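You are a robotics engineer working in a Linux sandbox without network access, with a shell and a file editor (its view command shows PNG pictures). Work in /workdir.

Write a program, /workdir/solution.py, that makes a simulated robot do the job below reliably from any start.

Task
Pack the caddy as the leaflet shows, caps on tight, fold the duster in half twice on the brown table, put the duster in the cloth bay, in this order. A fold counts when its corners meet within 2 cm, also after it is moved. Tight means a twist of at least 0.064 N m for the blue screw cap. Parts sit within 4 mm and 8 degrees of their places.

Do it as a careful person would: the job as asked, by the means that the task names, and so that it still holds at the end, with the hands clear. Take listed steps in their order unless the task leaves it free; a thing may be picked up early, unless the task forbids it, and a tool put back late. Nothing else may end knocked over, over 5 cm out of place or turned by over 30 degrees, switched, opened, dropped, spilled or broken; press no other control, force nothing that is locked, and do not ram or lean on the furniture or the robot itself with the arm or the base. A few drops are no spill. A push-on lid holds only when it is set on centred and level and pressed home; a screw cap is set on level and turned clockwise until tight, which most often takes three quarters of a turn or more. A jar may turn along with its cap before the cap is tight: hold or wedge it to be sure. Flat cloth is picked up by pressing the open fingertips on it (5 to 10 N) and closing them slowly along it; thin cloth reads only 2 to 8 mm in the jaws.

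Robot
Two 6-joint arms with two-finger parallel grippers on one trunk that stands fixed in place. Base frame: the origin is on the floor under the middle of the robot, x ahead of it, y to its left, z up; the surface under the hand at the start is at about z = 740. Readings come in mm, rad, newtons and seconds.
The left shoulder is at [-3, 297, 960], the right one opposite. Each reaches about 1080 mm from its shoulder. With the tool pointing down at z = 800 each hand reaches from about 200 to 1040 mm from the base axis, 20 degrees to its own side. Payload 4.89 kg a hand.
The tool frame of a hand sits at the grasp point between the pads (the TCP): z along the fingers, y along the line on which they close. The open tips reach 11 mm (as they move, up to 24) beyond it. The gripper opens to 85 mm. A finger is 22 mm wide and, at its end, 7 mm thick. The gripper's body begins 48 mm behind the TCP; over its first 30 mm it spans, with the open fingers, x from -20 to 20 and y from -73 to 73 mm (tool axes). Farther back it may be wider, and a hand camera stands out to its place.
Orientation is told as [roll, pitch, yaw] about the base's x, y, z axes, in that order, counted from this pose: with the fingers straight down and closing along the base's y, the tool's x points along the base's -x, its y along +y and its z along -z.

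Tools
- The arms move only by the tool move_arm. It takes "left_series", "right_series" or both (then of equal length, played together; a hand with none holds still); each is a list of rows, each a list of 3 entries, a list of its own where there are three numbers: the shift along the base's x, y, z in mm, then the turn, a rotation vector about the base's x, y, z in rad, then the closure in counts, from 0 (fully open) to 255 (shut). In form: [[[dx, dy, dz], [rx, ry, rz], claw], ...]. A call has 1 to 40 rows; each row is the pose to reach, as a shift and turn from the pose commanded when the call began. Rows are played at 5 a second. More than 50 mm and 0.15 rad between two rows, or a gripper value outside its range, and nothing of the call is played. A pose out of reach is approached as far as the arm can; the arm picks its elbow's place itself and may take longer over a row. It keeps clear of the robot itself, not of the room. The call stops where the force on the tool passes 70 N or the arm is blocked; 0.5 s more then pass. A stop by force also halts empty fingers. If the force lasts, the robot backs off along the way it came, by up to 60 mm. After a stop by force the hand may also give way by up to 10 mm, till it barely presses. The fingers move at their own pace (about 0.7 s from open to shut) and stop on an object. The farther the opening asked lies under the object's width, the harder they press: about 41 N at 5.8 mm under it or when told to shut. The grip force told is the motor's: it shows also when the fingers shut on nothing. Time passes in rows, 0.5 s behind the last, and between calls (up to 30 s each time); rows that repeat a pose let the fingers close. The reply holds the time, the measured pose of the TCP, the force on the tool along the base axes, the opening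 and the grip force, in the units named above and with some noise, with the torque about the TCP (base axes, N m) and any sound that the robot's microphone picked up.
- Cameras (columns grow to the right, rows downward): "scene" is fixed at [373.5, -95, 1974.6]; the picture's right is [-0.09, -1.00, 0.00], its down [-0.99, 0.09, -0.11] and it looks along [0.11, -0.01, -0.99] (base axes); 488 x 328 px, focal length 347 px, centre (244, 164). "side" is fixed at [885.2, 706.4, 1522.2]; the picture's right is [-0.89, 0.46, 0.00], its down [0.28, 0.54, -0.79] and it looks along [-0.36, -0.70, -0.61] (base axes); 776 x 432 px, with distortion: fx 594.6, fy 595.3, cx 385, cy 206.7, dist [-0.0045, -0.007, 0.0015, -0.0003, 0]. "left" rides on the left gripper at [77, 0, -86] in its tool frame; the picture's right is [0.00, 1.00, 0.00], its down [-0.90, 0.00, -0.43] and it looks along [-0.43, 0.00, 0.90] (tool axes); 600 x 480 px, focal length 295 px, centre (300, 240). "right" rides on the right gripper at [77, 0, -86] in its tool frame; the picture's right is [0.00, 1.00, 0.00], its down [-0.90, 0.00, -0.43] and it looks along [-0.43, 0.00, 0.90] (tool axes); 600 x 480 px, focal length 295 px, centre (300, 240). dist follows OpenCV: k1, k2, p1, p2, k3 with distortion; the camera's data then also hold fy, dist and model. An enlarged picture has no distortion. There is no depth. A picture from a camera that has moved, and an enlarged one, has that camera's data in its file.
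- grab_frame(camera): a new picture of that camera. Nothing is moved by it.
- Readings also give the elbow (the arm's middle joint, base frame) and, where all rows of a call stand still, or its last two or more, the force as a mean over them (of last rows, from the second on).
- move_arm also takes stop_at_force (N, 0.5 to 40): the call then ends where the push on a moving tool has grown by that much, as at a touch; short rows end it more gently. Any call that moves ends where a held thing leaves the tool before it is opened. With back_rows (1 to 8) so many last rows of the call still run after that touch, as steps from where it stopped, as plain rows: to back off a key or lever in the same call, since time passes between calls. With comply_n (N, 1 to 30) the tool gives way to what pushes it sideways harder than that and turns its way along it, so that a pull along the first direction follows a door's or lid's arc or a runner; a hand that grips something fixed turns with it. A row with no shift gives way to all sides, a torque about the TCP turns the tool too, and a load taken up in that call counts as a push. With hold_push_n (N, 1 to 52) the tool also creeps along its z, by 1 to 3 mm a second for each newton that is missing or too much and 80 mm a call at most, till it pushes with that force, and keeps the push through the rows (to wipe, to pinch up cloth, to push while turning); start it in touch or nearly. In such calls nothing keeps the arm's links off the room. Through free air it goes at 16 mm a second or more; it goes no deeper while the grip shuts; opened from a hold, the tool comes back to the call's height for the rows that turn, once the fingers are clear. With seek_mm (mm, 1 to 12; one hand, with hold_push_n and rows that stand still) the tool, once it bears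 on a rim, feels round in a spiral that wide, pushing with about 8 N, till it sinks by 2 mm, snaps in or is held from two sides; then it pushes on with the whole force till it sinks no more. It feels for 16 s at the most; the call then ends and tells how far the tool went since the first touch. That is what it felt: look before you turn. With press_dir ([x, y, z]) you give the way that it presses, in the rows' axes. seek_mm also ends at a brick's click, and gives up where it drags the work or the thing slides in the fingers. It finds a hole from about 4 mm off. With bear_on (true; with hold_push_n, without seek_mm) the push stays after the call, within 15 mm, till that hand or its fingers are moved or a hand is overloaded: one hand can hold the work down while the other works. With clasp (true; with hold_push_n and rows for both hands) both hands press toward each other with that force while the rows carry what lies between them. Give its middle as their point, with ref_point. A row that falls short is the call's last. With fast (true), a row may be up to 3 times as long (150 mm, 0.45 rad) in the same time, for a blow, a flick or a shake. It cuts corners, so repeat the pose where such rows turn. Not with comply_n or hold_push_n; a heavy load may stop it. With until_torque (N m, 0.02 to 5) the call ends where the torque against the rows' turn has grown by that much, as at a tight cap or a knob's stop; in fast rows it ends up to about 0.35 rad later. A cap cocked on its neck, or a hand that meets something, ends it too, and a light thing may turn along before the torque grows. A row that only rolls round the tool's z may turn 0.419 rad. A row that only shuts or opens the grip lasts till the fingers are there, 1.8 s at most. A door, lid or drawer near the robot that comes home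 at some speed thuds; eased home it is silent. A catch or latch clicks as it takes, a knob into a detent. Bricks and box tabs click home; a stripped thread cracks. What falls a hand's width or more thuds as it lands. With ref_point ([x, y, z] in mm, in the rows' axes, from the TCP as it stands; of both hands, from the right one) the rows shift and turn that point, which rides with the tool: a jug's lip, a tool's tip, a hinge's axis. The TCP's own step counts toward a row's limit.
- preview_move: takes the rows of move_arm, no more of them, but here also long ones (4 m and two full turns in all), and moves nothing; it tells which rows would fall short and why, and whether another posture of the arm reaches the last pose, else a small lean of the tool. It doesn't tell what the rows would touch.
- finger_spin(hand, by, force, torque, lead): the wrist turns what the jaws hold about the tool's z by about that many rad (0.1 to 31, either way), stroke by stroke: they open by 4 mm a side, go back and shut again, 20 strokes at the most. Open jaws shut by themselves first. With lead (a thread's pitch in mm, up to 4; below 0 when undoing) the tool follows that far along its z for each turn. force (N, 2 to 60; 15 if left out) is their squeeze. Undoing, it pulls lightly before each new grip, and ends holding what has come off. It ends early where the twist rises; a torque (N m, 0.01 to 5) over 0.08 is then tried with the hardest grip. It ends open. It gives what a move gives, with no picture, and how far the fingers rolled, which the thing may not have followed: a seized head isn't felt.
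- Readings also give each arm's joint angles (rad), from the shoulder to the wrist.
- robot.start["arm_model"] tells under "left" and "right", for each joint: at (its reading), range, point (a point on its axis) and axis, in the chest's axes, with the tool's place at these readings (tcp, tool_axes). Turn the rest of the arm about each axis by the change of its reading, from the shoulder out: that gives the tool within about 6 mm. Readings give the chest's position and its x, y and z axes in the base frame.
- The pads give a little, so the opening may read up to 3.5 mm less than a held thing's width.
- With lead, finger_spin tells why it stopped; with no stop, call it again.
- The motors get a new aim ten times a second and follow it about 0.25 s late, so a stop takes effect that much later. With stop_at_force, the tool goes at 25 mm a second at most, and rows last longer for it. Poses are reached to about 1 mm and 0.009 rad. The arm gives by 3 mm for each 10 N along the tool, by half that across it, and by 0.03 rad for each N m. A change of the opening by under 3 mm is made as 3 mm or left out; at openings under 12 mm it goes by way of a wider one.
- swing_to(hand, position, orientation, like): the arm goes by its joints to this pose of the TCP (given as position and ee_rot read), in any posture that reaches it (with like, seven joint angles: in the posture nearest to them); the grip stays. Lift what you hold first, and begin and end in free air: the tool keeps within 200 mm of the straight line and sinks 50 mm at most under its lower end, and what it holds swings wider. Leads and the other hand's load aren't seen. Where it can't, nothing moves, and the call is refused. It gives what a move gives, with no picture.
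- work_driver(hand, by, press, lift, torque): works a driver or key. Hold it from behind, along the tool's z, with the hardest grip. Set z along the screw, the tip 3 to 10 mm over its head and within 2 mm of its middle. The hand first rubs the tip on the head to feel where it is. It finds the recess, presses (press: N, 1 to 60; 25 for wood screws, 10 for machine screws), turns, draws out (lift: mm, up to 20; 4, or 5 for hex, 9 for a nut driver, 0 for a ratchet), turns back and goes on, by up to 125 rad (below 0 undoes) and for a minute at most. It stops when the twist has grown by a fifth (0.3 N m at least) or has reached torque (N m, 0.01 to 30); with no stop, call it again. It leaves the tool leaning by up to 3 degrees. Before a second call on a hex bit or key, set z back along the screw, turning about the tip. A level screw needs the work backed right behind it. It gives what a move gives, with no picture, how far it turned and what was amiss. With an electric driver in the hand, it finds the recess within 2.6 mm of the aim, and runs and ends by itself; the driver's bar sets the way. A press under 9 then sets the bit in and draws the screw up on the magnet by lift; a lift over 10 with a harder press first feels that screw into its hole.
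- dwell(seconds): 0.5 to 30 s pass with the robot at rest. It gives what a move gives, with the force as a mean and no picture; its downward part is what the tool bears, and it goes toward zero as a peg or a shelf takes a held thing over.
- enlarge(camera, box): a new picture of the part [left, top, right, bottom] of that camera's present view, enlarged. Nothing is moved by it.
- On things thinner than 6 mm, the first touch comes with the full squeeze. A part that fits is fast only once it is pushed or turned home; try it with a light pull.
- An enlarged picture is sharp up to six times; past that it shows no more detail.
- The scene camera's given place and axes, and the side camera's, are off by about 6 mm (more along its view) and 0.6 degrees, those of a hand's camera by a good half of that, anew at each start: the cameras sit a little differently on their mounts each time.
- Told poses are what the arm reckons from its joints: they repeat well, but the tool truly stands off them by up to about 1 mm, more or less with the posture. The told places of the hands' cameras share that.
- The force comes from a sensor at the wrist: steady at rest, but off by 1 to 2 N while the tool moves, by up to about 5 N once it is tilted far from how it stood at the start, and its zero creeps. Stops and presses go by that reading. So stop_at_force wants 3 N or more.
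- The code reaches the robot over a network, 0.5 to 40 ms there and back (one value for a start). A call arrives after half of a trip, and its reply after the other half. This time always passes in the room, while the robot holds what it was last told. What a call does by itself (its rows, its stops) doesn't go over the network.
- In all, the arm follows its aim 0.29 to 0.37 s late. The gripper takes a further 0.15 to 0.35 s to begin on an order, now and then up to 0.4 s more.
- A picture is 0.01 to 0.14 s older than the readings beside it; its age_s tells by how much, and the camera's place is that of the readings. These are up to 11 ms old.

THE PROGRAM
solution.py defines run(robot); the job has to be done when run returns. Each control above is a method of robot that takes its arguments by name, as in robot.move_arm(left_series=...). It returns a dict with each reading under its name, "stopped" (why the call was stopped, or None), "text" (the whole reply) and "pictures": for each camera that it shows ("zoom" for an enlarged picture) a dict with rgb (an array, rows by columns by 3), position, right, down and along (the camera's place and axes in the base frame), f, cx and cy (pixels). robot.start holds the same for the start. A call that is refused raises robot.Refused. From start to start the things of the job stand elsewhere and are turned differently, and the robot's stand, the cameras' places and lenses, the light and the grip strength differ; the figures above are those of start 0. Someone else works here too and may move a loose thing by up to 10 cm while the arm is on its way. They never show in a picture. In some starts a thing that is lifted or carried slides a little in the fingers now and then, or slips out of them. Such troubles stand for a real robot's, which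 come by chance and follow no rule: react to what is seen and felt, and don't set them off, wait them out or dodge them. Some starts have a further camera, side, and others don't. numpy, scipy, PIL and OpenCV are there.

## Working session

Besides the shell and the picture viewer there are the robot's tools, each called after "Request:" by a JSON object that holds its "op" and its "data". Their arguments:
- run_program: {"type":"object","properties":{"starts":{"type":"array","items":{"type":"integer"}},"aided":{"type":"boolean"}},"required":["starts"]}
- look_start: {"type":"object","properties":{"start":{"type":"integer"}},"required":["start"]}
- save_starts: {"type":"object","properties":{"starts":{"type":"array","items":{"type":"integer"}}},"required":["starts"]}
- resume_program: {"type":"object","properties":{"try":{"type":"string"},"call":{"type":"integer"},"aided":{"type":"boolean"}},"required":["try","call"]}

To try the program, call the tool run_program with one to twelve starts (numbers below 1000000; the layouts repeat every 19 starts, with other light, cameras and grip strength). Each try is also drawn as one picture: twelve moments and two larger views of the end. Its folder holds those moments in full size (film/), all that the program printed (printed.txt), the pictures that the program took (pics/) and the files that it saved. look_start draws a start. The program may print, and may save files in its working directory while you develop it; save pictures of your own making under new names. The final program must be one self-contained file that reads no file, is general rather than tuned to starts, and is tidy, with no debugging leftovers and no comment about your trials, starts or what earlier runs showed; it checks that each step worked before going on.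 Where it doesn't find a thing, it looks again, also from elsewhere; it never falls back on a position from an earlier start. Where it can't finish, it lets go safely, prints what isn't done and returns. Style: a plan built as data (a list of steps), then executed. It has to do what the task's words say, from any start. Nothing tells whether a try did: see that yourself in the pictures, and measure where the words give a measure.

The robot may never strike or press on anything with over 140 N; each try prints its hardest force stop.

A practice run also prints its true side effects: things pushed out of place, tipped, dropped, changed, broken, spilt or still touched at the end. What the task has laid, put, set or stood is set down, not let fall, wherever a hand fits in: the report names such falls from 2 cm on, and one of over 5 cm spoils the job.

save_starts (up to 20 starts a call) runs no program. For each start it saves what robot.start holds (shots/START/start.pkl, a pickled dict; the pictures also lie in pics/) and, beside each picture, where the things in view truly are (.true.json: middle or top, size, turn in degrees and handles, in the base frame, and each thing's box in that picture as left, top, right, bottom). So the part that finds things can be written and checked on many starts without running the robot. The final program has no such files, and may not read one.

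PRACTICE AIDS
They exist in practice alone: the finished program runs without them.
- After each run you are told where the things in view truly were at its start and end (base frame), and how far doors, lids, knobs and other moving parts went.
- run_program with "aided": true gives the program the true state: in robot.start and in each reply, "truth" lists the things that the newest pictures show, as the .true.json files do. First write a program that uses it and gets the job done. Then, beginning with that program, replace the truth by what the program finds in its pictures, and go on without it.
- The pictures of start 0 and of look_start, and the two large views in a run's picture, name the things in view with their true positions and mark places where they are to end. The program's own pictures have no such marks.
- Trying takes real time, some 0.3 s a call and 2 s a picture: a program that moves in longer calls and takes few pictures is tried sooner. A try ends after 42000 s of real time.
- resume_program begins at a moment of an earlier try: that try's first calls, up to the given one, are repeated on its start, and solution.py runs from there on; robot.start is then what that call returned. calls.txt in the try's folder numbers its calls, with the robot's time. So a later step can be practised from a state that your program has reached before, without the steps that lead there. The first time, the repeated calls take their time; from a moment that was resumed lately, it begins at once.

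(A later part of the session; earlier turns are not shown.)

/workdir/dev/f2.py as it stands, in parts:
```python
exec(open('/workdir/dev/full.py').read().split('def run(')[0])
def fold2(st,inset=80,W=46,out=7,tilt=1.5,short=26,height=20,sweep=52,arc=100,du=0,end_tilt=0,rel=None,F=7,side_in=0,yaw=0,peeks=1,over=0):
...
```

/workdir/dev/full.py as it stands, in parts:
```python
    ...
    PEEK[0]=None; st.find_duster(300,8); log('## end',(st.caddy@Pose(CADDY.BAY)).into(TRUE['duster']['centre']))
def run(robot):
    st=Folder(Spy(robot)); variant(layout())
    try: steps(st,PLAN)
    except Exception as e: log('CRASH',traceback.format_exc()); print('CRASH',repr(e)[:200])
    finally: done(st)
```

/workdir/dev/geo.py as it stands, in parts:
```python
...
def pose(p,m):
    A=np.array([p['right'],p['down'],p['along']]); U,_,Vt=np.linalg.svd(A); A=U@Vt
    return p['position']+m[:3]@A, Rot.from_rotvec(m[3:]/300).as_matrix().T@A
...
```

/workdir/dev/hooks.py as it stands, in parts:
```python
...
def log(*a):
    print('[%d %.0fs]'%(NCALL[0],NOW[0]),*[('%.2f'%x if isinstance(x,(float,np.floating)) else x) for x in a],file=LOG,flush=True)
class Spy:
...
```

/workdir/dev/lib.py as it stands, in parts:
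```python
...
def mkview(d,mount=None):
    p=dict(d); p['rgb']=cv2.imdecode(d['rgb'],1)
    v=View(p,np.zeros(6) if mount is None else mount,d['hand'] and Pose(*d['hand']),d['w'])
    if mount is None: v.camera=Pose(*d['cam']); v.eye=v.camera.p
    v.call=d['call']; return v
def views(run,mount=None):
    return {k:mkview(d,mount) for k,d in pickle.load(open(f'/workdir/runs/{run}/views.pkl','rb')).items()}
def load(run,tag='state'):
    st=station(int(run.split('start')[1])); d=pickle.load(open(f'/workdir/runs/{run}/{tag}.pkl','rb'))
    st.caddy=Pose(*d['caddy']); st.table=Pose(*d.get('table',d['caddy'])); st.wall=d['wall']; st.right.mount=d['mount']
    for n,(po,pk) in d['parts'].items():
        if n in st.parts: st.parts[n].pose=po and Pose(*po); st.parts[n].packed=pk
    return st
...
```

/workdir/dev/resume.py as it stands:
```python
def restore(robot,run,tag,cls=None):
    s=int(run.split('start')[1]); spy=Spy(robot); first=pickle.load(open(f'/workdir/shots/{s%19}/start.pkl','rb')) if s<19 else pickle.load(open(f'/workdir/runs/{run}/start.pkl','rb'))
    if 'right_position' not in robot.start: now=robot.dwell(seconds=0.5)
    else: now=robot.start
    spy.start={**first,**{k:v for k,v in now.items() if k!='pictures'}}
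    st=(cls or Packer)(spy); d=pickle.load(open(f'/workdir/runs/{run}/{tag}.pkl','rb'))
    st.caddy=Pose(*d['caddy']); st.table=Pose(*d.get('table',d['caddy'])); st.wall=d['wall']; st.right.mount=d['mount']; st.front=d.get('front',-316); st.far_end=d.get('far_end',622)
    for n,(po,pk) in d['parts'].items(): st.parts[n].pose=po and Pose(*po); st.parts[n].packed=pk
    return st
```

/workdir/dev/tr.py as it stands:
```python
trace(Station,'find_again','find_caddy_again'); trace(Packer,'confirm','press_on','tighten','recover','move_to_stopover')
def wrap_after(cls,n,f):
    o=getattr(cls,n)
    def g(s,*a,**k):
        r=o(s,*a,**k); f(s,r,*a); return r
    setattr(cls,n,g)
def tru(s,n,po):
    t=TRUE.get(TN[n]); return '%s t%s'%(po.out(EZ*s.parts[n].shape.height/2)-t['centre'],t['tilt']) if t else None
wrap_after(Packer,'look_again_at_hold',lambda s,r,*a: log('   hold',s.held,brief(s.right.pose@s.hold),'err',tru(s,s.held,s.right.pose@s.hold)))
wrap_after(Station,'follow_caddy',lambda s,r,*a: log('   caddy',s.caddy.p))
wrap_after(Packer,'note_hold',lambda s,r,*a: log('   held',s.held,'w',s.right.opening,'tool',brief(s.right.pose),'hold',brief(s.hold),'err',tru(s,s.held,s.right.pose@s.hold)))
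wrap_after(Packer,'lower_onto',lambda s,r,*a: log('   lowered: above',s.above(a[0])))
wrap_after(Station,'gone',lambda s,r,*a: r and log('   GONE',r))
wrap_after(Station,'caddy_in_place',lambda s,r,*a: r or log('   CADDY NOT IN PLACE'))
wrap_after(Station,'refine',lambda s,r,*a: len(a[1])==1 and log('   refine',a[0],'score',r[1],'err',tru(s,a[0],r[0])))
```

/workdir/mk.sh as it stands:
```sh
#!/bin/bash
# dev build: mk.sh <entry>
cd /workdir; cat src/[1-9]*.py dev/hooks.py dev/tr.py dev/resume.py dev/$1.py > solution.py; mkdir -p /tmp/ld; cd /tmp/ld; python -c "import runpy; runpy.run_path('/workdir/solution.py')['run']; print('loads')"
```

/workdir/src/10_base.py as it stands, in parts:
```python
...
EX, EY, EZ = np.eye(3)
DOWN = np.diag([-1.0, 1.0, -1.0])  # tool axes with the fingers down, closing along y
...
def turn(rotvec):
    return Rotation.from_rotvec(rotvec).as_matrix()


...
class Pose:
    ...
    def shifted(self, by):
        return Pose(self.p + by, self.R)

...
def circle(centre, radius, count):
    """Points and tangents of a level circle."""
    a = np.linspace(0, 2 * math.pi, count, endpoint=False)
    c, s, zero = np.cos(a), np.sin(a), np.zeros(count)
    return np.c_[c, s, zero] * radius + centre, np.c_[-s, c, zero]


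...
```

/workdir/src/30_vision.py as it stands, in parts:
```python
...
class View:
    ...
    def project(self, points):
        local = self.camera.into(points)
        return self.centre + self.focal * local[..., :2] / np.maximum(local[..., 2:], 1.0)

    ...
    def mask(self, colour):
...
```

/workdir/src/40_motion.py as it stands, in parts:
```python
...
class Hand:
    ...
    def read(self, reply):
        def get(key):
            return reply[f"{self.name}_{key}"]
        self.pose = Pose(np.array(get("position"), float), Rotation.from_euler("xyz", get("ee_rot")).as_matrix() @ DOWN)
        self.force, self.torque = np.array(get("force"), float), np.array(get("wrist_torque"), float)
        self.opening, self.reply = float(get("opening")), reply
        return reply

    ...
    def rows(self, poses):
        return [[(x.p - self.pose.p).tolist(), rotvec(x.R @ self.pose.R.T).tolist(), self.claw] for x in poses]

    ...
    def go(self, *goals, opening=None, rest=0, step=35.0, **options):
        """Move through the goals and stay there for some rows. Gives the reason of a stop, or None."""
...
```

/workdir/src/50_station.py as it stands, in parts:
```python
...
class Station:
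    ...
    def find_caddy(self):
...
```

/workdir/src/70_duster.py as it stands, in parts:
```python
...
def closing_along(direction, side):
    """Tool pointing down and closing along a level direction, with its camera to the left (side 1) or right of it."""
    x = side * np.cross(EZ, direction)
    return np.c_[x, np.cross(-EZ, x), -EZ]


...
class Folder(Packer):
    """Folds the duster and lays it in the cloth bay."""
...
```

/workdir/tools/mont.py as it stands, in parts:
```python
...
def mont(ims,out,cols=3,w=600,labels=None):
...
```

Request:
{"op": "run_program", "data": {"starts": [0,1,2,3,4,7,9,10], "aided": true}}

```text
start 0: the program ran to its end; ended at 173 s after 63 calls; force stops 0; side effects: none; picture: runs/034_start0/film.png
truly, at the start (base frame, mm): dropper bottle middle [524.0, -175.0, 785.0], turned 159.0 degrees; red spray can middle [521.0, -246.0, 793.0], turned -53.0 degrees; dust blower middle [550.0, -386.0, 796.0], turned -77.0 degrees; polish jar middle [549.0, -483.0, 764.0], turned -93.0 degrees; swab tube middle [526.0, -563.0, 778.0], turned -131.0 degrees; soft dusting brush middle [442.0, -434.0, 759.0], turned -2.0 degrees; stiff flux brush middle [478.0, -435.0, 759.0], turned -2.0 degrees; blue screw cap middle [465.0, -153.0, 750.0], turned -114.0 degrees; red snap cap middle [433.0, -266.0, 755.0], turned -157.0 degrees; green push cap middle [587.0, -145.0, 748.0], turned 104.0 degrees; duster middle [630.0, 72.0, 741.0], its own corners [[440.0, 213.0, 742.0], [489.0, -107.0, 741.0], [809.0, -63.0, 741.0], [760.0, 256.0, 741.0]], 100% lying open; brown table top [744.0, -170.0, 740.0], turned -90.0 degrees; cloth bay top [709.0, -283.0, 746.0], turned -90.0 degrees; brush rest middle [461.0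, -420.0, 749.0], turned -92.0 degrees; teal caddy middle [709.0, -360.0, 766.0], turned -90.0 degrees; label middle [652.0, 375.0, 815.0], turned -90.0 degrees
truly, at the end (base frame, mm): dropper bottle middle [524.0, -175.0, 785.0], turned 159.0 degrees; red spray can middle [521.0, -246.0, 793.0], turned -53.0 degrees; dust blower middle [550.0, -386.0, 796.0], turned -77.0 degrees; polish jar middle [549.0, -483.0, 764.0], turned -93.0 degrees; swab tube middle [526.0, -563.0, 778.0], turned -131.0 degrees; soft dusting brush middle [442.0, -434.0, 759.0], turned -2.0 degrees; stiff flux brush middle [478.0, -435.0, 759.0], turned -2.0 degrees; blue screw cap middle [465.0, -153.0, 750.0], turned -114.0 degrees; red snap cap middle [433.0, -266.0, 755.0], turned -157.0 degrees; green push cap middle [587.0, -145.0, 748.0], turned 104.0 degrees; duster middle [444.0, -4.0, 746.0], its own corners [[376.0, -79.0, 754.0], [373.0, -77.0, 732.0], [373.0, -84.0, 736.0], [383.0, -92.0, 749.0]], 27% lying open; brown table top [744.0, -170.0, 740.0], turned -90.0 degrees; cloth bay top [709.0, -283.0, 746.0], turned -90.0 degrees; mailer right front ear middle [467.0, 589.0, 741.0], turned to -0.0 degrees (shut 90.0, open 0.0); wire reel middle [504.0, 395.0, 750.0], turned -90.0 degrees; mailer right inner wall middle [556.0, 511.0, 741.0], turned to 0.0 degrees (shut 90.0, open 0.0)
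truly, parts that move: mailer right front ear turns from 90 (shut) to 0 (open) degrees: -0 at the start, -0 to -0 on the way, -0 at the end; mailer right inner wall turns from 90 (shut) to 0 (open) degrees: 0 at the start, 0 to 0 on the way, 0 at the end

start 1: the program ran to its end; ended at 176 s after 61 calls; force stops 0; side effects: none; picture: runs/034_start1/film.png
truly, at the start (base frame, mm): dropper bottle middle [515.0, -220.0, 785.0], turned 104.0 degrees; red spray can middle [499.0, -285.0, 793.0], turned -97.0 degrees; dust blower middle [504.0, -374.0, 796.0], turned -99.0 degrees; polish jar middle [503.0, -467.0, 764.0], turned -89.0 degrees; swab tube middle [515.0, -548.0, 778.0], turned -178.0 degrees; soft dusting brush middle [380.0, -454.0, 759.0], turned 5.0 degrees; stiff flux brush middle [416.0, -451.0, 759.0], turned 5.0 degrees; blue screw cap middle [461.0, -177.0, 750.0], turned -1.0 degrees; red snap cap middle [403.0, -265.0, 755.0], turned -92.0 degrees; green push cap middle [402.0, -334.0, 748.0], turned 150.0 degrees; duster middle [589.0, 70.0, 741.0], its own corners [[439.0, 253.0, 742.0], [410.0, -69.0, 741.0], [731.0, -105.0, 741.0], [760.0, 216.0, 741.0]], 100% lying open; brown table top [694.0, -170.0, 740.0], turned -90.0 degrees; cloth bay top [659.0, -283.0, 746.0], turned -90.0 degrees; brush rest middle [397.0, -438.0, 749.0], turned -85.0 degrees; teal caddy middle [659.0, -360.0, 766.0], turned -90.0 degrees; label middle [602.0, 375.0, 815.0], turned -90.0 degrees
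truly, at the end (base frame, mm): dropper bottle middle [515.0, -220.0, 785.0], turned 104.0 degrees; red spray can middle [499.0, -285.0, 793.0], turned -97.0 degrees; dust blower middle [504.0, -374.0, 796.0], turned -99.0 degrees; polish jar middle [503.0, -467.0, 764.0], turned -89.0 degrees; swab tube middle [515.0, -548.0, 778.0], turned -178.0 degrees; soft dusting brush middle [380.0, -454.0, 759.0], turned 5.0 degrees; stiff flux brush middle [416.0, -451.0, 759.0], turned 5.0 degrees; blue screw cap middle [461.0, -177.0, 750.0], turned -1.0 degrees; red snap cap middle [403.0, -265.0, 755.0], turned -92.0 degrees; green push cap middle [402.0, -334.0, 748.0], turned 150.0 degrees; duster middle [401.0, -3.0, 746.0], its own corners [[337.0, -77.0, 761.0], [326.0, -76.0, 736.0], [327.0, -85.0, 740.0], [334.0, -90.0, 742.0]], 27% lying open; brown table top [694.0, -170.0, 740.0], turned -90.0 degrees; cloth bay top [659.0, -283.0, 746.0], turned -90.0 degrees; mailer right front ear middle [417.0, 589.0, 741.0], turned to -0.0 degrees (shut 90.0, open 0.0); mailer right inner wall middle [506.0, 511.0, 741.0], turned to 0.0 degrees (shut 90.0, open 0.0); mailer right wall top middle [506.0, 545.0, 741.0], turned to 0.0 degrees (shut 90.0, open 0.0)
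truly, parts that move: mailer right inner wall turns from 90 (shut) to 0 (open) degrees: 0 at the start, 0 to 0 on the way, 0 at the end; mailer right wall top turns from 90 (shut) to 0 (open) degrees: 0 at the start, 0 to 0 on the way, 0 at the end; mailer right front ear turns from 90 (shut) to 0 (open) degrees: -0 at the start, -0 to -0 on the way, -0 at the end

start 2: the program ran to its end; ended at 175 s after 61 calls; force stops 0; side effects: none; picture: runs/034_start2/film.png
truly, at the start (base frame, mm): dropper bottle middle [447.0, -169.0, 785.0], turned -148.0 degrees; red spray can middle [425.0, -260.0, 793.0], turned -79.0 degrees; dust blower middle [445.0, -377.0, 796.0], turned -66.0 degrees; polish jar middle [442.0, -506.0, 764.0], turned -73.0 degrees; swab tube middle [500.0, -574.0, 778.0], turned 102.0 degrees; soft dusting brush middle [337.0, -445.0, 759.0], turned 5.0 degrees; stiff flux brush middle [373.0, -442.0, 759.0], turned 5.0 degrees; blue screw cap middle [382.0, -158.0, 750.0], turned 176.0 degrees; red snap cap middle [341.0, -270.0, 755.0], turned -101.0 degrees; green push cap middle [371.0, -337.0, 748.0], turned -84.0 degrees; duster middle [538.0, 67.0, 741.0], its own corners [[350.0, 212.0, 742.0], [394.0, -109.0, 741.0], [715.0, -72.0, 741.0], [671.0, 249.0, 741.0]], 100% lying open; brown table top [644.0, -170.0, 740.0], turned -90.0 degrees; cloth bay top [609.0, -283.0, 746.0], turned -90.0 degrees; brush rest middle [355.0, -428.0, 749.0], turned -85.0 degrees; teal caddy middle [609.0, -360.0, 766.0], turned -90.0 degrees; cleaning kit leaflet middle [859.0, -245.0, 873.0], turned -87.0 degrees
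truly, at the end (base frame, mm): dropper bottle middle [447.0, -169.0, 785.0], turned -148.0 degrees; red spray can middle [425.0, -260.0, 793.0], turned -79.0 degrees; dust blower middle [445.0, -377.0, 796.0], turned -66.0 degrees; polish jar middle [442.0, -506.0, 764.0], turned -73.0 degrees; swab tube middle [500.0, -574.0, 778.0], turned 102.0 degrees; soft dusting brush middle [337.0, -445.0, 759.0], turned 5.0 degrees; stiff flux brush middle [373.0, -442.0, 759.0], turned 5.0 degrees; blue screw cap middle [382.0, -158.0, 750.0], turned 176.0 degrees; red snap cap middle [341.0, -270.0, 755.0], turned -101.0 degrees; green push cap middle [371.0, -337.0, 748.0], turned -84.0 degrees; duster middle [349.0, -3.0, 746.0], its own corners [[284.0, -81.0, 755.0], [274.0, -75.0, 731.0], [275.0, -82.0, 734.0], [282.0, -91.0, 737.0]], 26% lying open; brown table top [644.0, -170.0, 740.0], turned -90.0 degrees; cloth bay top [609.0, -283.0, 746.0], turned -90.0 degrees; label middle [552.0, 375.0, 815.0], turned -90.0 degrees; mailer right inner wall middle [456.0, 511.0, 741.0], turned to 0.0 degrees (shut 90.0, open 0.0); mailer right wall top middle [456.0, 545.0, 741.0], turned to 0.0 degrees (shut 90.0, open 0.0)
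truly, parts that move: mailer right inner wall turns from 90 (shut) to 0 (open) degrees: 0 at the start, 0 to 0 on the way, 0 at the end; mailer right wall top turns from 90 (shut) to 0 (open) degrees: 0 at the start, 0 to 0 on the way, 0 at the end

start 3: the program ran to its end; ended at 176 s after 61 calls; force stops 0; side effects: none; picture: runs/034_start3/film.png
truly, at the start (base frame, mm): dropper bottle middle [615.0, -258.0, 785.0], turned -92.0 degrees; red spray can middle [586.0, -331.0, 793.0], turned -90.0 degrees; dust blower middle [604.0, -444.0, 796.0], turned -102.0 degrees; polish jar middle [602.0, -536.0, 764.0], turned -87.0 degrees; swab tube middle [499.0, -617.0, 778.0], turned -28.0 degrees; soft dusting brush middle [486.0, -509.0, 759.0], turned 0.0 degrees; stiff flux brush middle [522.0, -509.0, 759.0], turned 0.0 degrees; blue screw cap middle [699.0, -194.0, 750.0], turned -167.0 degrees; red snap cap middle [510.0, -319.0, 755.0], turned 51.0 degrees; green push cap middle [527.0, -398.0, 748.0], turned 42.0 degrees; duster middle [707.0, -5.0, 741.0], its own corners [[530.0, 153.0, 742.0], [550.0, -170.0, 741.0], [873.0, -156.0, 741.0], [853.0, 166.0, 741.0]], 100% lying open; brown table top [794.0, -220.0, 740.0], turned -90.0 degrees; cloth bay top [759.0, -333.0, 746.0], turned -90.0 degrees; brush rest middle [505.0, -494.0, 749.0], turned -90.0 degrees; label middle [702.0, 325.0, 815.0], turned -90.0 degrees; wire reel middle [554.0, 345.0, 750.0], turned -90.0 degrees
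truly, at the end (base frame, mm): dropper bottle middle [615.0, -258.0, 785.0], turned -92.0 degrees; red spray can middle [586.0, -331.0, 793.0], turned -90.0 degrees; dust blower middle [604.0, -444.0, 796.0], turned -102.0 degrees; polish jar middle [602.0, -536.0, 764.0], turned -87.0 degrees; swab tube middle [499.0, -617.0, 778.0], turned -28.0 degrees; soft dusting brush middle [486.0, -509.0, 759.0], turned 0.0 degrees; stiff flux brush middle [522.0, -509.0, 759.0], turned 0.0 degrees; blue screw cap middle [699.0, -194.0, 750.0], turned -167.0 degrees; red snap cap middle [510.0, -319.0, 755.0], turned 51.0 degrees; green push cap middle [527.0, -398.0, 748.0], turned 42.0 degrees; duster middle [508.0, -51.0, 746.0], its own corners [[439.0, -126.0, 760.0], [431.0, -128.0, 741.0], [428.0, -132.0, 750.0], [474.0, -122.0, 744.0]], 28% lying open; brown table top [794.0, -220.0, 740.0], turned -90.0 degrees; cloth bay top [759.0, -333.0, 746.0], turned -90.0 degrees; mailer right front ear middle [517.0, 539.0, 741.0], turned to -0.0 degrees (shut 90.0, open 0.0); mailer front wall middle [516.0, 660.0, 741.0], turned to 0.0 degrees (shut 90.0, open 0.0); mailer right outer wall middle [606.0, 530.0, 741.0], turned to -0.0 degrees (shut 90.0, open 0.0)
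truly, parts that move: mailer right front ear turns from 90 (shut) to 0 (open) degrees: -0 at the start, -0 to -0 on the way, -0 at the end; mailer front wall turns from 90 (shut) to 0 (open) degrees: 0 at the start, 0 to 0 on the way, 0 at the end; mailer right outer wall turns from 90 (shut) to 0 (open) degrees: -0 at the start, -0 to -0 on the way, -0 at the end

start 4: the program ran to its end; ended at 180 s after 67 calls; force stops 0; side effects: none; picture: runs/034_start4/film.png
truly, at the start (base frame, mm): dropper bottle middle [474.0, -166.0, 785.0], turned 12.0 degrees; red spray can middle [602.0, -267.0, 793.0], turned -123.0 degrees; dust blower middle [589.0, -367.0, 796.0], turned -97.0 degrees; polish jar middle [593.0, -482.0, 764.0], turned -112.0 degrees; swab tube middle [577.0, -556.0, 778.0], turned -37.0 degrees; soft dusting brush middle [494.0, -460.0, 759.0], turned 0.0 degrees; stiff flux brush middle [530.0, -460.0, 759.0], turned 0.0 degrees; blue screw cap middle [538.0, -230.0, 750.0], turned 104.0 degrees; red snap cap middle [593.0, -157.0, 755.0], turned -96.0 degrees; green push cap middle [526.0, -328.0, 748.0], turned -92.0 degrees; duster middle [669.0, 82.0, 741.0], its own corners [[504.0, 251.0, 742.0], [503.0, -72.0, 741.0], [826.0, -80.0, 741.0], [827.0, 243.0, 741.0]], 100% lying open; brown table top [794.0, -170.0, 740.0], turned -90.0 degrees; cloth bay top [759.0, -283.0, 746.0], turned -90.0 degrees; brush rest middle [513.0, -445.0, 749.0], turned -90.0 degrees; teal caddy middle [759.0, -360.0, 766.0], turned -90.0 degrees
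truly, at the end (base frame, mm): dropper bottle middle [474.0, -166.0, 785.0], turned 12.0 degrees; red spray can middle [602.0, -267.0, 793.0], turned -123.0 degrees; dust blower middle [589.0, -367.0, 796.0], turned -97.0 degrees; polish jar middle [593.0, -482.0, 764.0], turned -112.0 degrees; swab tube middle [577.0, -556.0, 778.0], turned -37.0 degrees; soft dusting brush middle [494.0, -460.0, 759.0], turned 0.0 degrees; stiff flux brush middle [530.0, -460.0, 759.0], turned 0.0 degrees; blue screw cap middle [538.0, -230.0, 750.0], turned 104.0 degrees; red snap cap middle [593.0, -157.0, 755.0], turned -96.0 degrees; green push cap middle [526.0, -328.0, 748.0], turned -92.0 degrees; duster middle [479.0, 8.0, 738.0], its own corners [[415.0, 140.0, 640.0], [439.0, -110.0, 741.0], [437.0, -116.0, 743.0], [461.0, -116.0, 744.0]], 33% lying open; brown table top [794.0, -170.0, 740.0], turned -90.0 degrees; cloth bay top [759.0, -283.0, 746.0], turned -90.0 degrees; wire reel middle [554.0, 395.0, 750.0], turned -90.0 degrees; label middle [702.0, 375.0, 815.0], turned -90.0 degrees
truly, parts that move: mailer right inner wall turns from 90 (shut) to 0 (open) degrees: 0 at the start, 0 to 0 on the way, 0 at the end; mailer right front ear turns from 90 (shut) to 0 (open) degrees: -0 at the start, -0 to -0 on the way, -0 at the end; mailer right wall top turns from 90 (shut) to 0 (open) degrees: 0 at the start, 0 to 0 on the way, 0 at the end

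start 7: the program ran to its end; ended at 169 s after 59 calls; force stops 0; side effects: none; picture: runs/034_start7/film.png
truly, at the start (base frame, mm): dropper bottle middle [461.0, -157.0, 785.0], turned -103.0 degrees; red spray can middle [311.0, -93.0, 793.0], turned 116.0 degrees; dust blower middle [427.0, -336.0, 796.0], turned -159.0 degrees; polish jar middle [452.0, -419.0, 764.0], turned -75.0 degrees; swab tube middle [486.0, -579.0, 778.0], turned 178.0 degrees; soft dusting brush middle [340.0, -473.0, 759.0], turned -8.0 degrees; stiff flux brush middle [376.0, -478.0, 759.0], turned -8.0 degrees; blue screw cap middle [468.0, -216.0, 750.0], turned -124.0 degrees; red snap cap middle [345.0, -271.0, 755.0], turned 174.0 degrees; green push cap middle [337.0, -332.0, 748.0], turned 151.0 degrees; duster middle [533.0, 80.0, 741.0], its own corners [[368.0, 249.0, 742.0], [367.0, -74.0, 741.0], [690.0, -82.0, 741.0], [691.0, 241.0, 741.0]], 100% lying open; brown table top [644.0, -170.0, 740.0], turned -90.0 degrees; cloth bay top [609.0, -283.0, 746.0], turned -90.0 degrees; brush rest middle [361.0, -461.0, 749.0], turned -98.0 degrees; teal caddy middle [609.0, -360.0, 766.0], turned -90.0 degrees; cleaning kit leaflet middle [830.0, -310.0, 873.0], turned -89.0 degrees
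truly, at the end (base frame, mm): dropper bottle middle [461.0, -157.0, 785.0], turned -103.0 degrees; red spray can middle [299.0, -144.0, 793.0], turned 108.0 degrees; dust blower middle [427.0, -336.0, 796.0], turned -159.0 degrees; polish jar middle [452.0, -419.0, 764.0], turned -75.0 degrees; swab tube middle [486.0, -579.0, 778.0], turned 178.0 degrees; soft dusting brush middle [340.0, -473.0, 759.0], turned -8.0 degrees; stiff flux brush middle [376.0, -478.0, 759.0], turned -8.0 degrees; blue screw cap middle [468.0, -216.0, 750.0], turned -124.0 degrees; red snap cap middle [345.0, -271.0, 755.0], turned 174.0 degrees; green push cap middle [337.0, -332.0, 748.0], turned 151.0 degrees; duster middle [351.0, -3.0, 746.0], its own corners [[283.0, -74.0, 761.0], [280.0, -74.0, 734.0], [278.0, -84.0, 737.0], [281.0, -89.0, 738.0]], 28% lying open; brown table top [644.0, -170.0, 740.0], turned -90.0 degrees; cloth bay top [609.0, -283.0, 746.0], turned -90.0 degrees; label middle [552.0, 375.0, 815.0], turned -90.0 degrees; mailer right inner wall middle [456.0, 511.0, 741.0], turned to 0.0 degrees (shut 90.0, open 0.0); wire reel middle [404.0, 395.0, 750.0], turned -90.0 degrees
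truly, parts that move: mailer right inner wall turns from 90 (shut) to 0 (open) degrees: 0 at the start, 0 to 0 on the way, 0 at the end

start 9: the program ran to its end; ended at 180 s after 65 calls; force stops 0; side effects: none; picture: runs/034_start9/film.png
truly, at the start (base frame, mm): dropper bottle middle [526.0, -212.0, 785.0], turned 101.0 degrees; red spray can middle [600.0, -306.0, 793.0], turned -70.0 degrees; dust blower middle [604.0, -468.0, 796.0], turned -93.0 degrees; polish jar middle [600.0, -553.0, 764.0], turned -98.0 degrees; swab tube middle [502.0, -616.0, 778.0], turned 142.0 degrees; soft dusting brush middle [486.0, -494.0, 759.0], turned 4.0 degrees; stiff flux brush middle [522.0, -492.0, 759.0], turned 4.0 degrees; blue screw cap middle [605.0, -238.0, 750.0], turned 103.0 degrees; red snap cap middle [521.0, -309.0, 755.0], turned -9.0 degrees; green push cap middle [643.0, -632.0, 748.0], turned -140.0 degrees; duster middle [713.0, 30.0, 741.0], its own corners [[529.0, 179.0, 742.0], [564.0, -142.0, 741.0], [886.0, -113.0, 741.0], [851.0, 208.0, 741.0]], 100% lying open; brown table top [794.0, -220.0, 740.0], turned -90.0 degrees; cloth bay top [759.0, -333.0, 746.0], turned -90.0 degrees; brush rest middle [504.0, -478.0, 749.0], turned -86.0 degrees; teal caddy middle [759.0, -410.0, 766.0], turned -90.0 degrees
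truly, at the end (base frame, mm): dropper bottle middle [526.0, -212.0, 785.0], turned 101.0 degrees; red spray can middle [600.0, -306.0, 793.0], turned -70.0 degrees; dust blower middle [604.0, -468.0, 796.0], turned -93.0 degrees; polish jar middle [600.0, -553.0, 764.0], turned -98.0 degrees; swab tube middle [502.0, -616.0, 778.0], turned 142.0 degrees; soft dusting brush middle [486.0, -494.0, 759.0], turned 4.0 degrees; stiff flux brush middle [522.0, -492.0, 759.0], turned 4.0 degrees; blue screw cap middle [605.0, -238.0, 750.0], turned 103.0 degrees; red snap cap middle [521.0, -309.0, 755.0], turned -9.0 degrees; green push cap middle [643.0, -632.0, 748.0], turned -140.0 degrees; duster middle [503.0, -48.0, 746.0], its own corners [[433.0, -114.0, 761.0], [427.0, -125.0, 735.0], [426.0, -131.0, 739.0], [432.0, -126.0, 742.0]], 28% lying open; brown table top [794.0, -220.0, 740.0], turned -90.0 degrees; cloth bay top [759.0, -333.0, 746.0], turned -90.0 degrees; mailer right front ear middle [517.0, 539.0, 741.0], turned to -0.0 degrees (shut 90.0, open 0.0); mailer front wall middle [516.0, 660.0, 741.0], turned to 0.0 degrees (shut 90.0, open 0.0); mailer right outer wall middle [606.0, 530.0, 741.0], turned to -0.0 degrees (shut 90.0, open 0.0)
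truly, parts that move: mailer right front ear turns from 90 (shut) to 0 (open) degrees: -0 at the start, -0 to -0 on the way, -0 at the end; mailer front wall turns from 90 (shut) to 0 (open) degrees: 0 at the start, 0 to 0 on the way, 0 at the end; mailer right outer wall turns from 90 (shut) to 0 (open) degrees: -0 at the start, -0 to -0 on the way, -0 at the end

start 10: the program ran to its end; ended at 173 s after 61 calls; force stops 0; side effects: none; picture: runs/034_start10/film.png
truly, at the start (base frame, mm): dropper bottle middle [426.0, -310.0, 785.0], turned -79.0 degrees; red spray can middle [434.0, -378.0, 793.0], turned -79.0 degrees; dust blower middle [431.0, -478.0, 796.0], turned -79.0 degrees; polish jar middle [352.0, -247.0, 764.0], turned 94.0 degrees; swab tube middle [491.0, -689.0, 778.0], turned -55.0 degrees; soft dusting brush middle [352.0, -608.0, 759.0], turned -13.0 degrees; stiff flux brush middle [387.0, -616.0, 759.0], turned -13.0 degrees; blue screw cap middle [494.0, -236.0, 750.0], turned 42.0 degrees; red snap cap middle [349.0, -320.0, 755.0], turned -10.0 degrees; green push cap middle [335.0, -394.0, 748.0], turned -100.0 degrees; duster middle [554.0, -30.0, 741.0], its own corners [[378.0, 128.0, 742.0], [397.0, -195.0, 741.0], [720.0, -182.0, 741.0], [701.0, 141.0, 741.0]], 100% lying open; brown table top [644.0, -270.0, 740.0], turned -90.0 degrees; cloth bay top [609.0, -383.0, 746.0], turned -90.0 degrees; brush rest middle [373.0, -597.0, 749.0], turned -103.0 degrees; teal caddy middle [609.0, -460.0, 766.0], turned -90.0 degrees; label middle [552.0, 275.0, 815.0], turned -90.0 degrees
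truly, at the end (base frame, mm): dropper bottle middle [426.0, -310.0, 785.0], turned -79.0 degrees; red spray can middle [434.0, -378.0, 793.0], turned -79.0 degrees; dust blower middle [431.0, -478.0, 796.0], turned -79.0 degrees; polish jar middle [352.0, -247.0, 764.0], turned 94.0 degrees; swab tube middle [491.0, -689.0, 778.0], turned -55.0 degrees; soft dusting brush middle [352.0, -608.0, 759.0], turned -13.0 degrees; stiff flux brush middle [387.0, -616.0, 759.0], turned -13.0 degrees; blue screw cap middle [494.0, -236.0, 750.0], turned 42.0 degrees; red snap cap middle [349.0, -320.0, 755.0], turned -10.0 degrees; green push cap middle [335.0, -394.0, 748.0], turned -100.0 degrees; duster middle [354.0, -112.0, 746.0], its own corners [[286.0, -200.0, 773.0], [276.0, -174.0, 738.0], [273.0, -178.0, 740.0], [338.0, -162.0, 745.0]], 27% lying open; brown table top [644.0, -270.0, 740.0], turned -90.0 degrees; cloth bay top [609.0, -383.0, 746.0], turned -90.0 degrees; mailer right outer wall middle [456.0, 480.0, 741.0], turned to -0.0 degrees (shut 90.0, open 0.0); mailer right front ear middle [367.0, 489.0, 741.0], turned to -0.0 degrees (shut 90.0, open 0.0); mailer right wall top middle [456.0, 445.0, 741.0], turned to 0.0 degrees (shut 90.0, open 0.0)
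truly, parts that move: mailer right outer wall turns from 90 (shut) to 0 (open) degrees: -0 at the start, -0 to -0 on the way, -0 at the end; mailer right front ear turns from 90 (shut) to 0 (open) degrees: -0 at the start, -0 to -0 on the way, -0 at the end; mailer right wall top turns from 90 (shut) to 0 (open) degrees: 0 at the start, 0 to 0 on the way, 0 at the end
```

```bash
cd /workdir; for r in runs/034_*; do echo "== $r $(grep -h '] layout' $r/log.txt | cut -d' ' -f5-)"; grep -h "## P\|CRASH" $r/log.txt | sed 's/.*## P //'; grep -h '## seen' $r/log.txt | tail -1 | sed 's/.*## //'; done
cat > dev/v5.py <<'E'
# v5.py idx runs: contrast crop of the idx-th 'seen' view with true corners
import sys,re; exec(open('/workdir/dev/lib.py').read())
ims=[];ks=[]
for run in sys.argv[3:]:
    run=run.split('/')[-1]; D=pickle.load(open(f'/workdir/runs/{run}/views.pkl','rb'))
    L=[int(m[1]) for l in open(f'/workdir/runs/{run}/log.txt') for m in [re.match(r'\[(\d+) .*## seen ',l)] if m]
    for j in map(int,sys.argv[1].split(',')):
        if j>=len(L): continue
        d=D[L[j]]; v=mkview(d); m=v.mask('yellow'); ys,xs=np.nonzero(m); cx,cy=int(np.median(xs)),int(np.median(ys))
        x0,y0=max(cx-120,0),max(cy-120,0)
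        im=cv2.resize(v.rgb[y0:y0+240,x0:x0+240],None,fx=2,fy=2,interpolation=cv2.INTER_CUBIC)
        g=cv2.createCLAHE(2,(3,3)).apply(im[...,1]); im=np.dstack([g]*3)
        if d['corners']:
          for i,c in enumerate(v.project(np.array(d['corners']))):
            p=((c-(x0,y0))*2).astype(int); cv2.circle(im,tuple(int(a) for a in p),4,[(255,0,0),(0,255,0),(0,0,255),(255,0,255)][i],-1)
        ims.append(im); ks.append(run)
mont(ims,'/workdir/view/b.png',int(sys.argv[2]),1440//int(sys.argv[2]),ks)
E
python dev/v5.py -1 4 runs/034_*
```

```text
== runs/034_start0 {'inset': 35, 'short': 14}
pinch tip (35,276,1) c0 (5,287,4) c3 (16,288,23) c1 (-1,6,-8) c2 (-2,0,2) w 4.00
t14 tip (33,122,104) c0 (5,134,106) c3 (15,134,126) c1 (-1,6,-8) c2 (-3,0,2) w 4.00
t20 tip (35,56,62) c0 (7,67,64) c3 (16,67,85) c1 (-1,6,-9) c2 (-3,0,1) w 4.00
t23 tip (34,45,19) c0 (6,56,21) c3 (16,57,40) c1 (-2,6,-7) c2 (-3,0,-1) w 4.00
open tip (34,45,19) c0 (2,49,21) c3 (3,45,45) c1 (-1,6,-8) c2 (-3,0,-2) w 19.90
swept tip (33,-6,19) c0 (2,1,11) c3 (7,-10,6) c1 (-2,6,-7) c2 (-3,0,-2) w 19.90
seen 3d 25 c1 [-333, 285, -8] rel [[0, -7, 4], [10, -15, 17], [3, -2, 22]] top 773 open 0.27 w 85.20
== runs/034_start1 {'inset': 50, 'short': 18}
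pinch tip (49,276,0) c0 (8,291,8) c3 (1,269,30) c1 (0,4,-2) c2 (0,-4,9) w 5.20
t14 tip (49,124,103) c0 (6,136,108) c3 (5,106,131) c1 (0,4,-2) c2 (0,-5,9) w 3.00
t20 tip (48,58,61) c0 (6,70,66) c3 (3,42,88) c1 (0,4,-2) c2 (0,-5,8) w 3.00
t23 tip (49,47,18) c0 (5,58,22) c3 (3,36,49) c1 (0,4,-3) c2 (0,-4,6) w 3.00
open tip (49,47,18) c0 (0,45,26) c3 (2,15,39) c1 (0,3,-3) c2 (0,-4,2) w 20.00
swept tip (49,-3,19) c0 (11,2,21) c3 (7,-10,2) c1 (0,3,-4) c2 (0,-5,0) w 20.00
seen 3d 27 c1 [-331, 285, -3] rel [[1, -9, 4], [8, -14, 6], [11, -1, 25]] top 777 open 0.27 w 85.10
== runs/034_start10 {'inset': 65, 'short': 22, 'end_tilt': 35}
pinch tip (62,276,1) c0 (17,306,15) c3 (8,288,39) c1 (-2,6,-2) c2 (-4,2,9) w 3.30
t14 tip (62,129,105) c0 (12,159,105) c3 (53,95,103) c1 (-2,6,-2) c2 (-4,2,8) w 3.30
t20 tip (62,66,62) c0 (14,97,56) c3 (61,45,51) c1 (-2,6,-2) c2 (-5,2,7) w 3.30
t23 tip (62,55,19) c0 (17,83,9) c3 (60,32,9) c1 (-1,6,-3) c2 (-5,1,0) w 3.30
open tip (62,54,19) c0 (9,82,10) c3 (60,30,11) c1 (-2,6,-2) c2 (-5,1,0) w 20.00
swept tip (62,4,19) c0 (19,29,47) c3 (60,19,4) c1 (-1,5,-2) c2 (-4,0,0) w 20.00
seen 3d 70 c1 [-332, 288, -2] rel [[-3, -4, 2], [62, 12, 7], [10, -26, 35]] top 773 open 0.27 w 85.10
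== runs/034_start2 {'inset': 65, 'short': 22}
pinch tip (63,276,1) c0 (24,313,13) c3 (12,305,26) c1 (-1,6,-7) c2 (-3,-1,3) w 5.60
t14 tip (63,129,106) c0 (49,169,107) c3 (17,165,122) c1 (-1,6,-7) c2 (-3,-1,3) w 2.80
t20 tip (62,65,61) c0 (47,106,65) c3 (15,99,81) c1 (0,6,-8) c2 (-3,-1,2) w 2.80
t23 tip (63,55,19) c0 (39,95,24) c3 (11,78,46) c1 (-1,5,-7) c2 (-2,-1,1) w 2.80
open tip (63,55,19) c0 (31,90,6) c3 (4,79,33) c1 (0,5,-8) c2 (-2,-1,0) w 19.90
swept tip (63,4,19) c0 (8,-1,15) c3 (6,-11,-3) c1 (0,5,-9) c2 (0,-1,-6) w 19.90
seen 3d 27 c1 [-333, 286, -9] rel [[1, -7, 3], [8, -16, 6], [10, -6, 24]] top 775 open 0.26 w 84.70
== runs/034_start3 {'inset': 80}
pinch tip (74,277,1) c0 (18,314,16) c3 (8,305,27) c1 (0,5,0) c2 (-2,1,11) w 5.50
t14 tip (74,134,104) c0 (11,164,101) c3 (85,102,78) c1 (0,1,0) c2 (-3,-1,10) w 3.00
t20 tip (75,69,61) c0 (15,104,59) c3 (81,42,30) c1 (0,1,0) c2 (-3,-1,9) w 3.00
t23 tip (74,61,19) c0 (10,84,12) c3 (47,11,10) c1 (0,1,1) c2 (-3,-1,9) w 3.00
open tip (74,61,19) c0 (10,84,12) c3 (44,9,8) c1 (0,1,0) c2 (-3,-1,9) w 20.00
swept tip (74,9,19) c0 (8,3,20) c3 (43,7,4) c1 (0,1,1) c2 (-3,-1,10) w 20.00
seen 3d 47 c1 [-327, 282, 1] rel [[-3, -4, 9], [43, 6, 3], [8, 2, 19]] top 770 open 0.28 w 84.70
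== runs/034_start4 {'inset': 35, 'short': 14}
pinch tip (31,282,1) c0 (5,297,6) c3 (8,284,34) c1 (-2,5,-2) c2 (-5,1,8) w 7.20
t14 tip (31,126,104) c0 (14,319,-2) c3 (8,116,130) c1 (-2,4,-3) c2 (-5,0,7) w 6.80
t20 tip (30,60,61) c0 (-23,292,-3) c3 (8,48,85) c1 (-2,4,-3) c2 (-4,0,6) w 6.80
t23 tip (30,49,19) c0 (-22,291,-11) c3 (7,40,47) c1 (-1,4,-4) c2 (-4,0,1) w 6.80
open tip (31,50,19) c0 (-22,291,-14) c3 (5,27,40) c1 (-1,4,-4) c2 (-4,0,2) w 19.40
swept tip (31,-2,19) c0 (-13,259,-59) c3 (20,-13,4) c1 (0,-5,-3) c2 (-2,-11,-1) w 19.40
seen 3d 280 c1 [-318, 249, 2] rel [[-2, -6, 2], [22, -6, 3], [-24, 250, -101]] top 772 open 0.33 w 85.30
== runs/034_start7 {'inset': 50, 'short': 18}
pinch tip (40,273,0) c0 (-1,288,9) c3 (-7,265,33) c1 (-1,2,3) c2 (-1,5,34) w 4.80
t14 tip (40,123,104) c0 (-2,136,109) c3 (-3,103,132) c1 (-1,2,3) c2 (-1,4,34) w 2.90
t20 tip (39,58,61) c0 (-3,71,67) c3 (-7,43,90) c1 (-1,2,3) c2 (-1,4,33) w 2.90
t23 tip (41,49,19) c0 (-3,59,23) c3 (-7,46,50) c1 (-1,2,2) c2 (-1,5,33) w 2.90
open tip (40,48,19) c0 (-11,45,26) c3 (-8,17,42) c1 (-2,2,-7) c2 (-5,1,24) w 19.90
swept tip (40,-3,19) c0 (-1,2,21) c3 (-2,-12,-2) c1 (-4,2,-6) c2 (-5,-7,-3) w 19.90
seen 3d 28 c1 [-327, 287, -5] rel [[-2, -10, 3], [1, -15, 4], [3, 0, 27]] top 775 open 0.28 w 85.20
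== runs/034_start9 {'inset': 50, 'short': 18, 'end_tilt': -35}
pinch tip (49,279,1) c0 (7,294,7) c3 (1,273,31) c1 (0,6,-2) c2 (0,1,11) w 4.10
t14 tip (49,127,105) c0 (4,139,112) c3 (9,98,124) c1 (0,4,-2) c2 (0,0,10) w 3.70
t20 tip (49,62,61) c0 (4,71,70) c3 (10,29,72) c1 (0,4,-2) c2 (-1,-1,9) w 3.70
t23 tip (49,51,19) c0 (3,60,27) c3 (6,22,36) c1 (0,3,-4) c2 (-1,-1,0) w 3.70
open tip (49,51,19) c0 (2,49,32) c3 (9,11,26) c1 (0,3,-3) c2 (-1,-1,1) w 19.60
swept tip (49,0,19) c0 (6,14,21) c3 (5,2,2) c1 (0,3,-5) c2 (-1,-1,-1) w 19.60
seen 3d 29 c1 [-332, 285, -5] rel [[-1, -6, 4], [5, -1, 7], [6, 11, 26]] top 782 open 0.28 w 84.70
```

View /workdir/view/b.png

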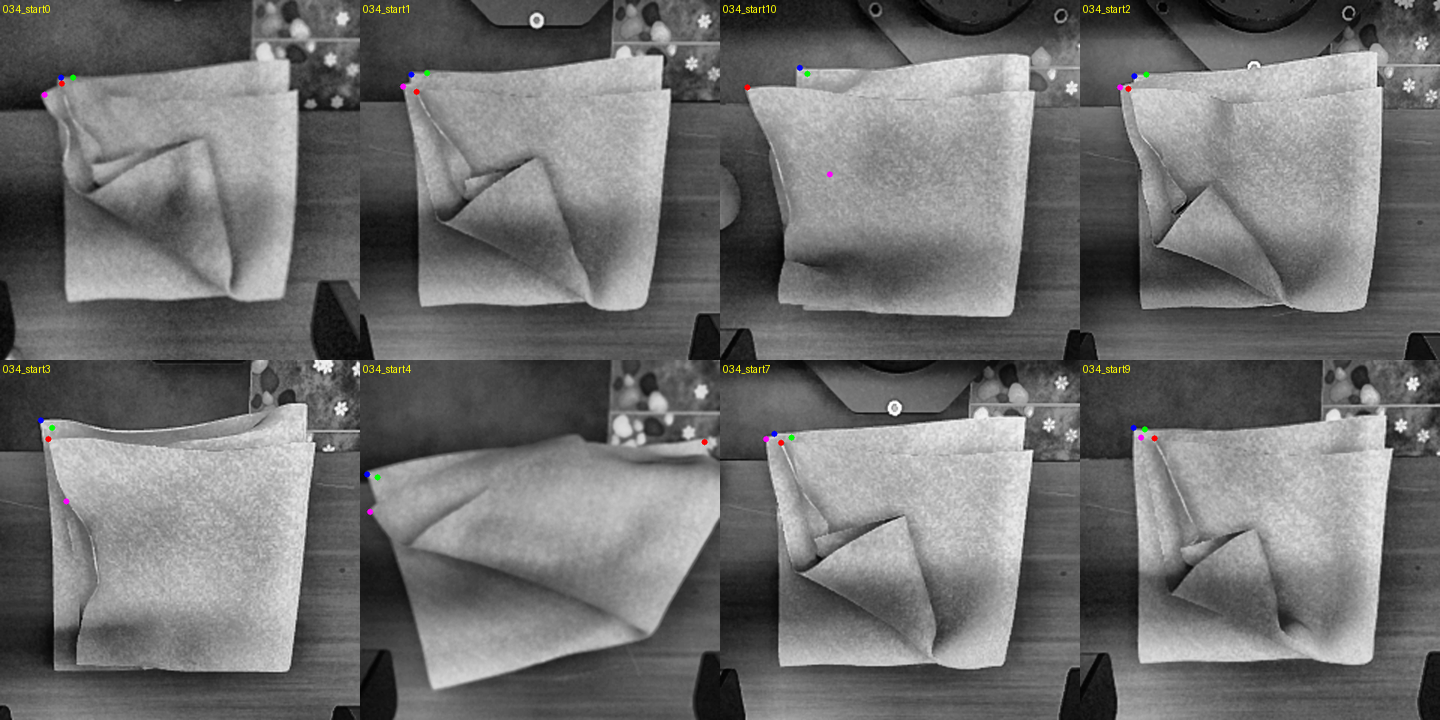

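```bash
cd /workdir && cat > dev/two.py <<'E'
exec(open('/workdir/dev/full.py').read().split('def run(')[0])
def run(robot):
    st=Folder(Spy(robot))
    try:
        st.find_caddy(); st.front=-315; way=-st.table.R[:,1]; toward=-st.table.R[:,0]
        for near,far in((st.left,st.right),(st.right,st.left)):
            def poses(ln,lf,gap,v,z):
                out=[]
                for side,lean,u in((-1,ln,-333+48),(1,-lf,-333+48+gap)):
                    R=turn(way*math.radians(lean))@closing_along(way,side); out.append(Pose(st.table.out((u,v,z))-R[:,2]*22,R))
                return out
            a,b=poses(10,35,150,450,150); log('near',near.name,'axes',a.axis,b.axis)
            log(st.left.go(Pose(np.array([420.,420,1000]),DOWN),opening=40),st.right.go(Pose(np.array([420.,-300,1000]),DOWN),opening=40))
            log('go',far.go(b.shifted(EY*(60 if far is st.left else -60)),b),near.go(a.shifted(EY*(60 if near is st.left else -60)),a))
            for ln,lf in((0,0),(10,10),(15,15),(20,20),(0,25),(0,35),(10,25),(10,35),(25,25)):
                for gap in(75,90):
                    P=[poses(ln,lf,gap,v,z) for v,z in((450,120),(580,60),(580,2),(450,110),(330,20),(280,20))]
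                    r=robot.preview_move(**{near.name+'_series':near.rows([p[0] for p in P]),far.name+'_series':far.rows([p[1] for p in P])})
                    log('PV',ln,lf,gap,r['text'][:260].replace('\n',' '))
            near.go(near.pose.shifted(EY*(150 if near is st.left else -150)))
    except Exception as e: log('CRASH',traceback.format_exc()); print('CRASH',repr(e)[:200])
E
./mk.sh two
```

```text
loads
```

Request:
{"op": "run_program", "data": {"starts": [2], "aided": true}}

```text
start 2: the program ran to its end; ended at 57 s after 50 calls; force stops 0; side effects: none; picture: runs/035_start2/film.png
truly, at the start (base frame, mm): dropper bottle middle [447.0, -169.0, 785.0], turned -148.0 degrees; red spray can middle [425.0, -260.0, 793.0], turned -79.0 degrees; dust blower middle [445.0, -377.0, 796.0], turned -66.0 degrees; polish jar middle [442.0, -506.0, 764.0], turned -73.0 degrees; swab tube middle [500.0, -574.0, 778.0], turned 102.0 degrees; soft dusting brush middle [337.0, -445.0, 759.0], turned 5.0 degrees; stiff flux brush middle [373.0, -442.0, 759.0], turned 5.0 degrees; blue screw cap middle [382.0, -158.0, 750.0], turned 176.0 degrees; red snap cap middle [341.0, -270.0, 755.0], turned -101.0 degrees; green push cap middle [371.0, -337.0, 748.0], turned -84.0 degrees; duster middle [538.0, 67.0, 741.0], its own corners [[350.0, 212.0, 742.0], [394.0, -109.0, 741.0], [715.0, -72.0, 741.0], [671.0, 249.0, 741.0]], 100% lying open; brown table top [644.0, -170.0, 740.0], turned -90.0 degrees; cloth bay top [609.0, -283.0, 746.0], turned -90.0 degrees; brush rest middle [355.0, -428.0, 749.0], turned -85.0 degrees; teal caddy middle [609.0, -360.0, 766.0], turned -90.0 degrees; cleaning kit leaflet middle [859.0, -245.0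, 873.0], turned -87.0 degrees
truly, at the end (base frame, mm): dropper bottle middle [447.0, -169.0, 785.0], turned -148.0 degrees; red spray can middle [425.0, -260.0, 793.0], turned -79.0 degrees; dust blower middle [445.0, -377.0, 796.0], turned -66.0 degrees; polish jar middle [442.0, -506.0, 764.0], turned -73.0 degrees; swab tube middle [500.0, -574.0, 778.0], turned 102.0 degrees; soft dusting brush middle [337.0, -445.0, 759.0], turned 5.0 degrees; stiff flux brush middle [373.0, -442.0, 759.0], turned 5.0 degrees; blue screw cap middle [382.0, -158.0, 750.0], turned 176.0 degrees; red snap cap middle [341.0, -270.0, 755.0], turned -101.0 degrees; green push cap middle [371.0, -337.0, 748.0], turned -84.0 degrees; duster middle [538.0, 67.0, 741.0], its own corners [[350.0, 212.0, 742.0], [394.0, -109.0, 741.0], [715.0, -72.0, 741.0], [671.0, 249.0, 741.0]], 100% lying open; brown table top [644.0, -170.0, 740.0], turned -90.0 degrees; cloth bay top [609.0, -283.0, 746.0], turned -90.0 degrees; label middle [552.0, 375.0, 815.0], turned -90.0 degrees; label feeder middle [595.0, 375.0, 777.0], turned -90.0 degrees; wire reel middle [404.0, 395.0, 750.0], turned -90.0 degrees
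truly, parts that move: mailer right inner wall turns from 90 (shut) to 0 (open) degrees: 0 at the start, 0 to 0 on the way, 0 at the end
```

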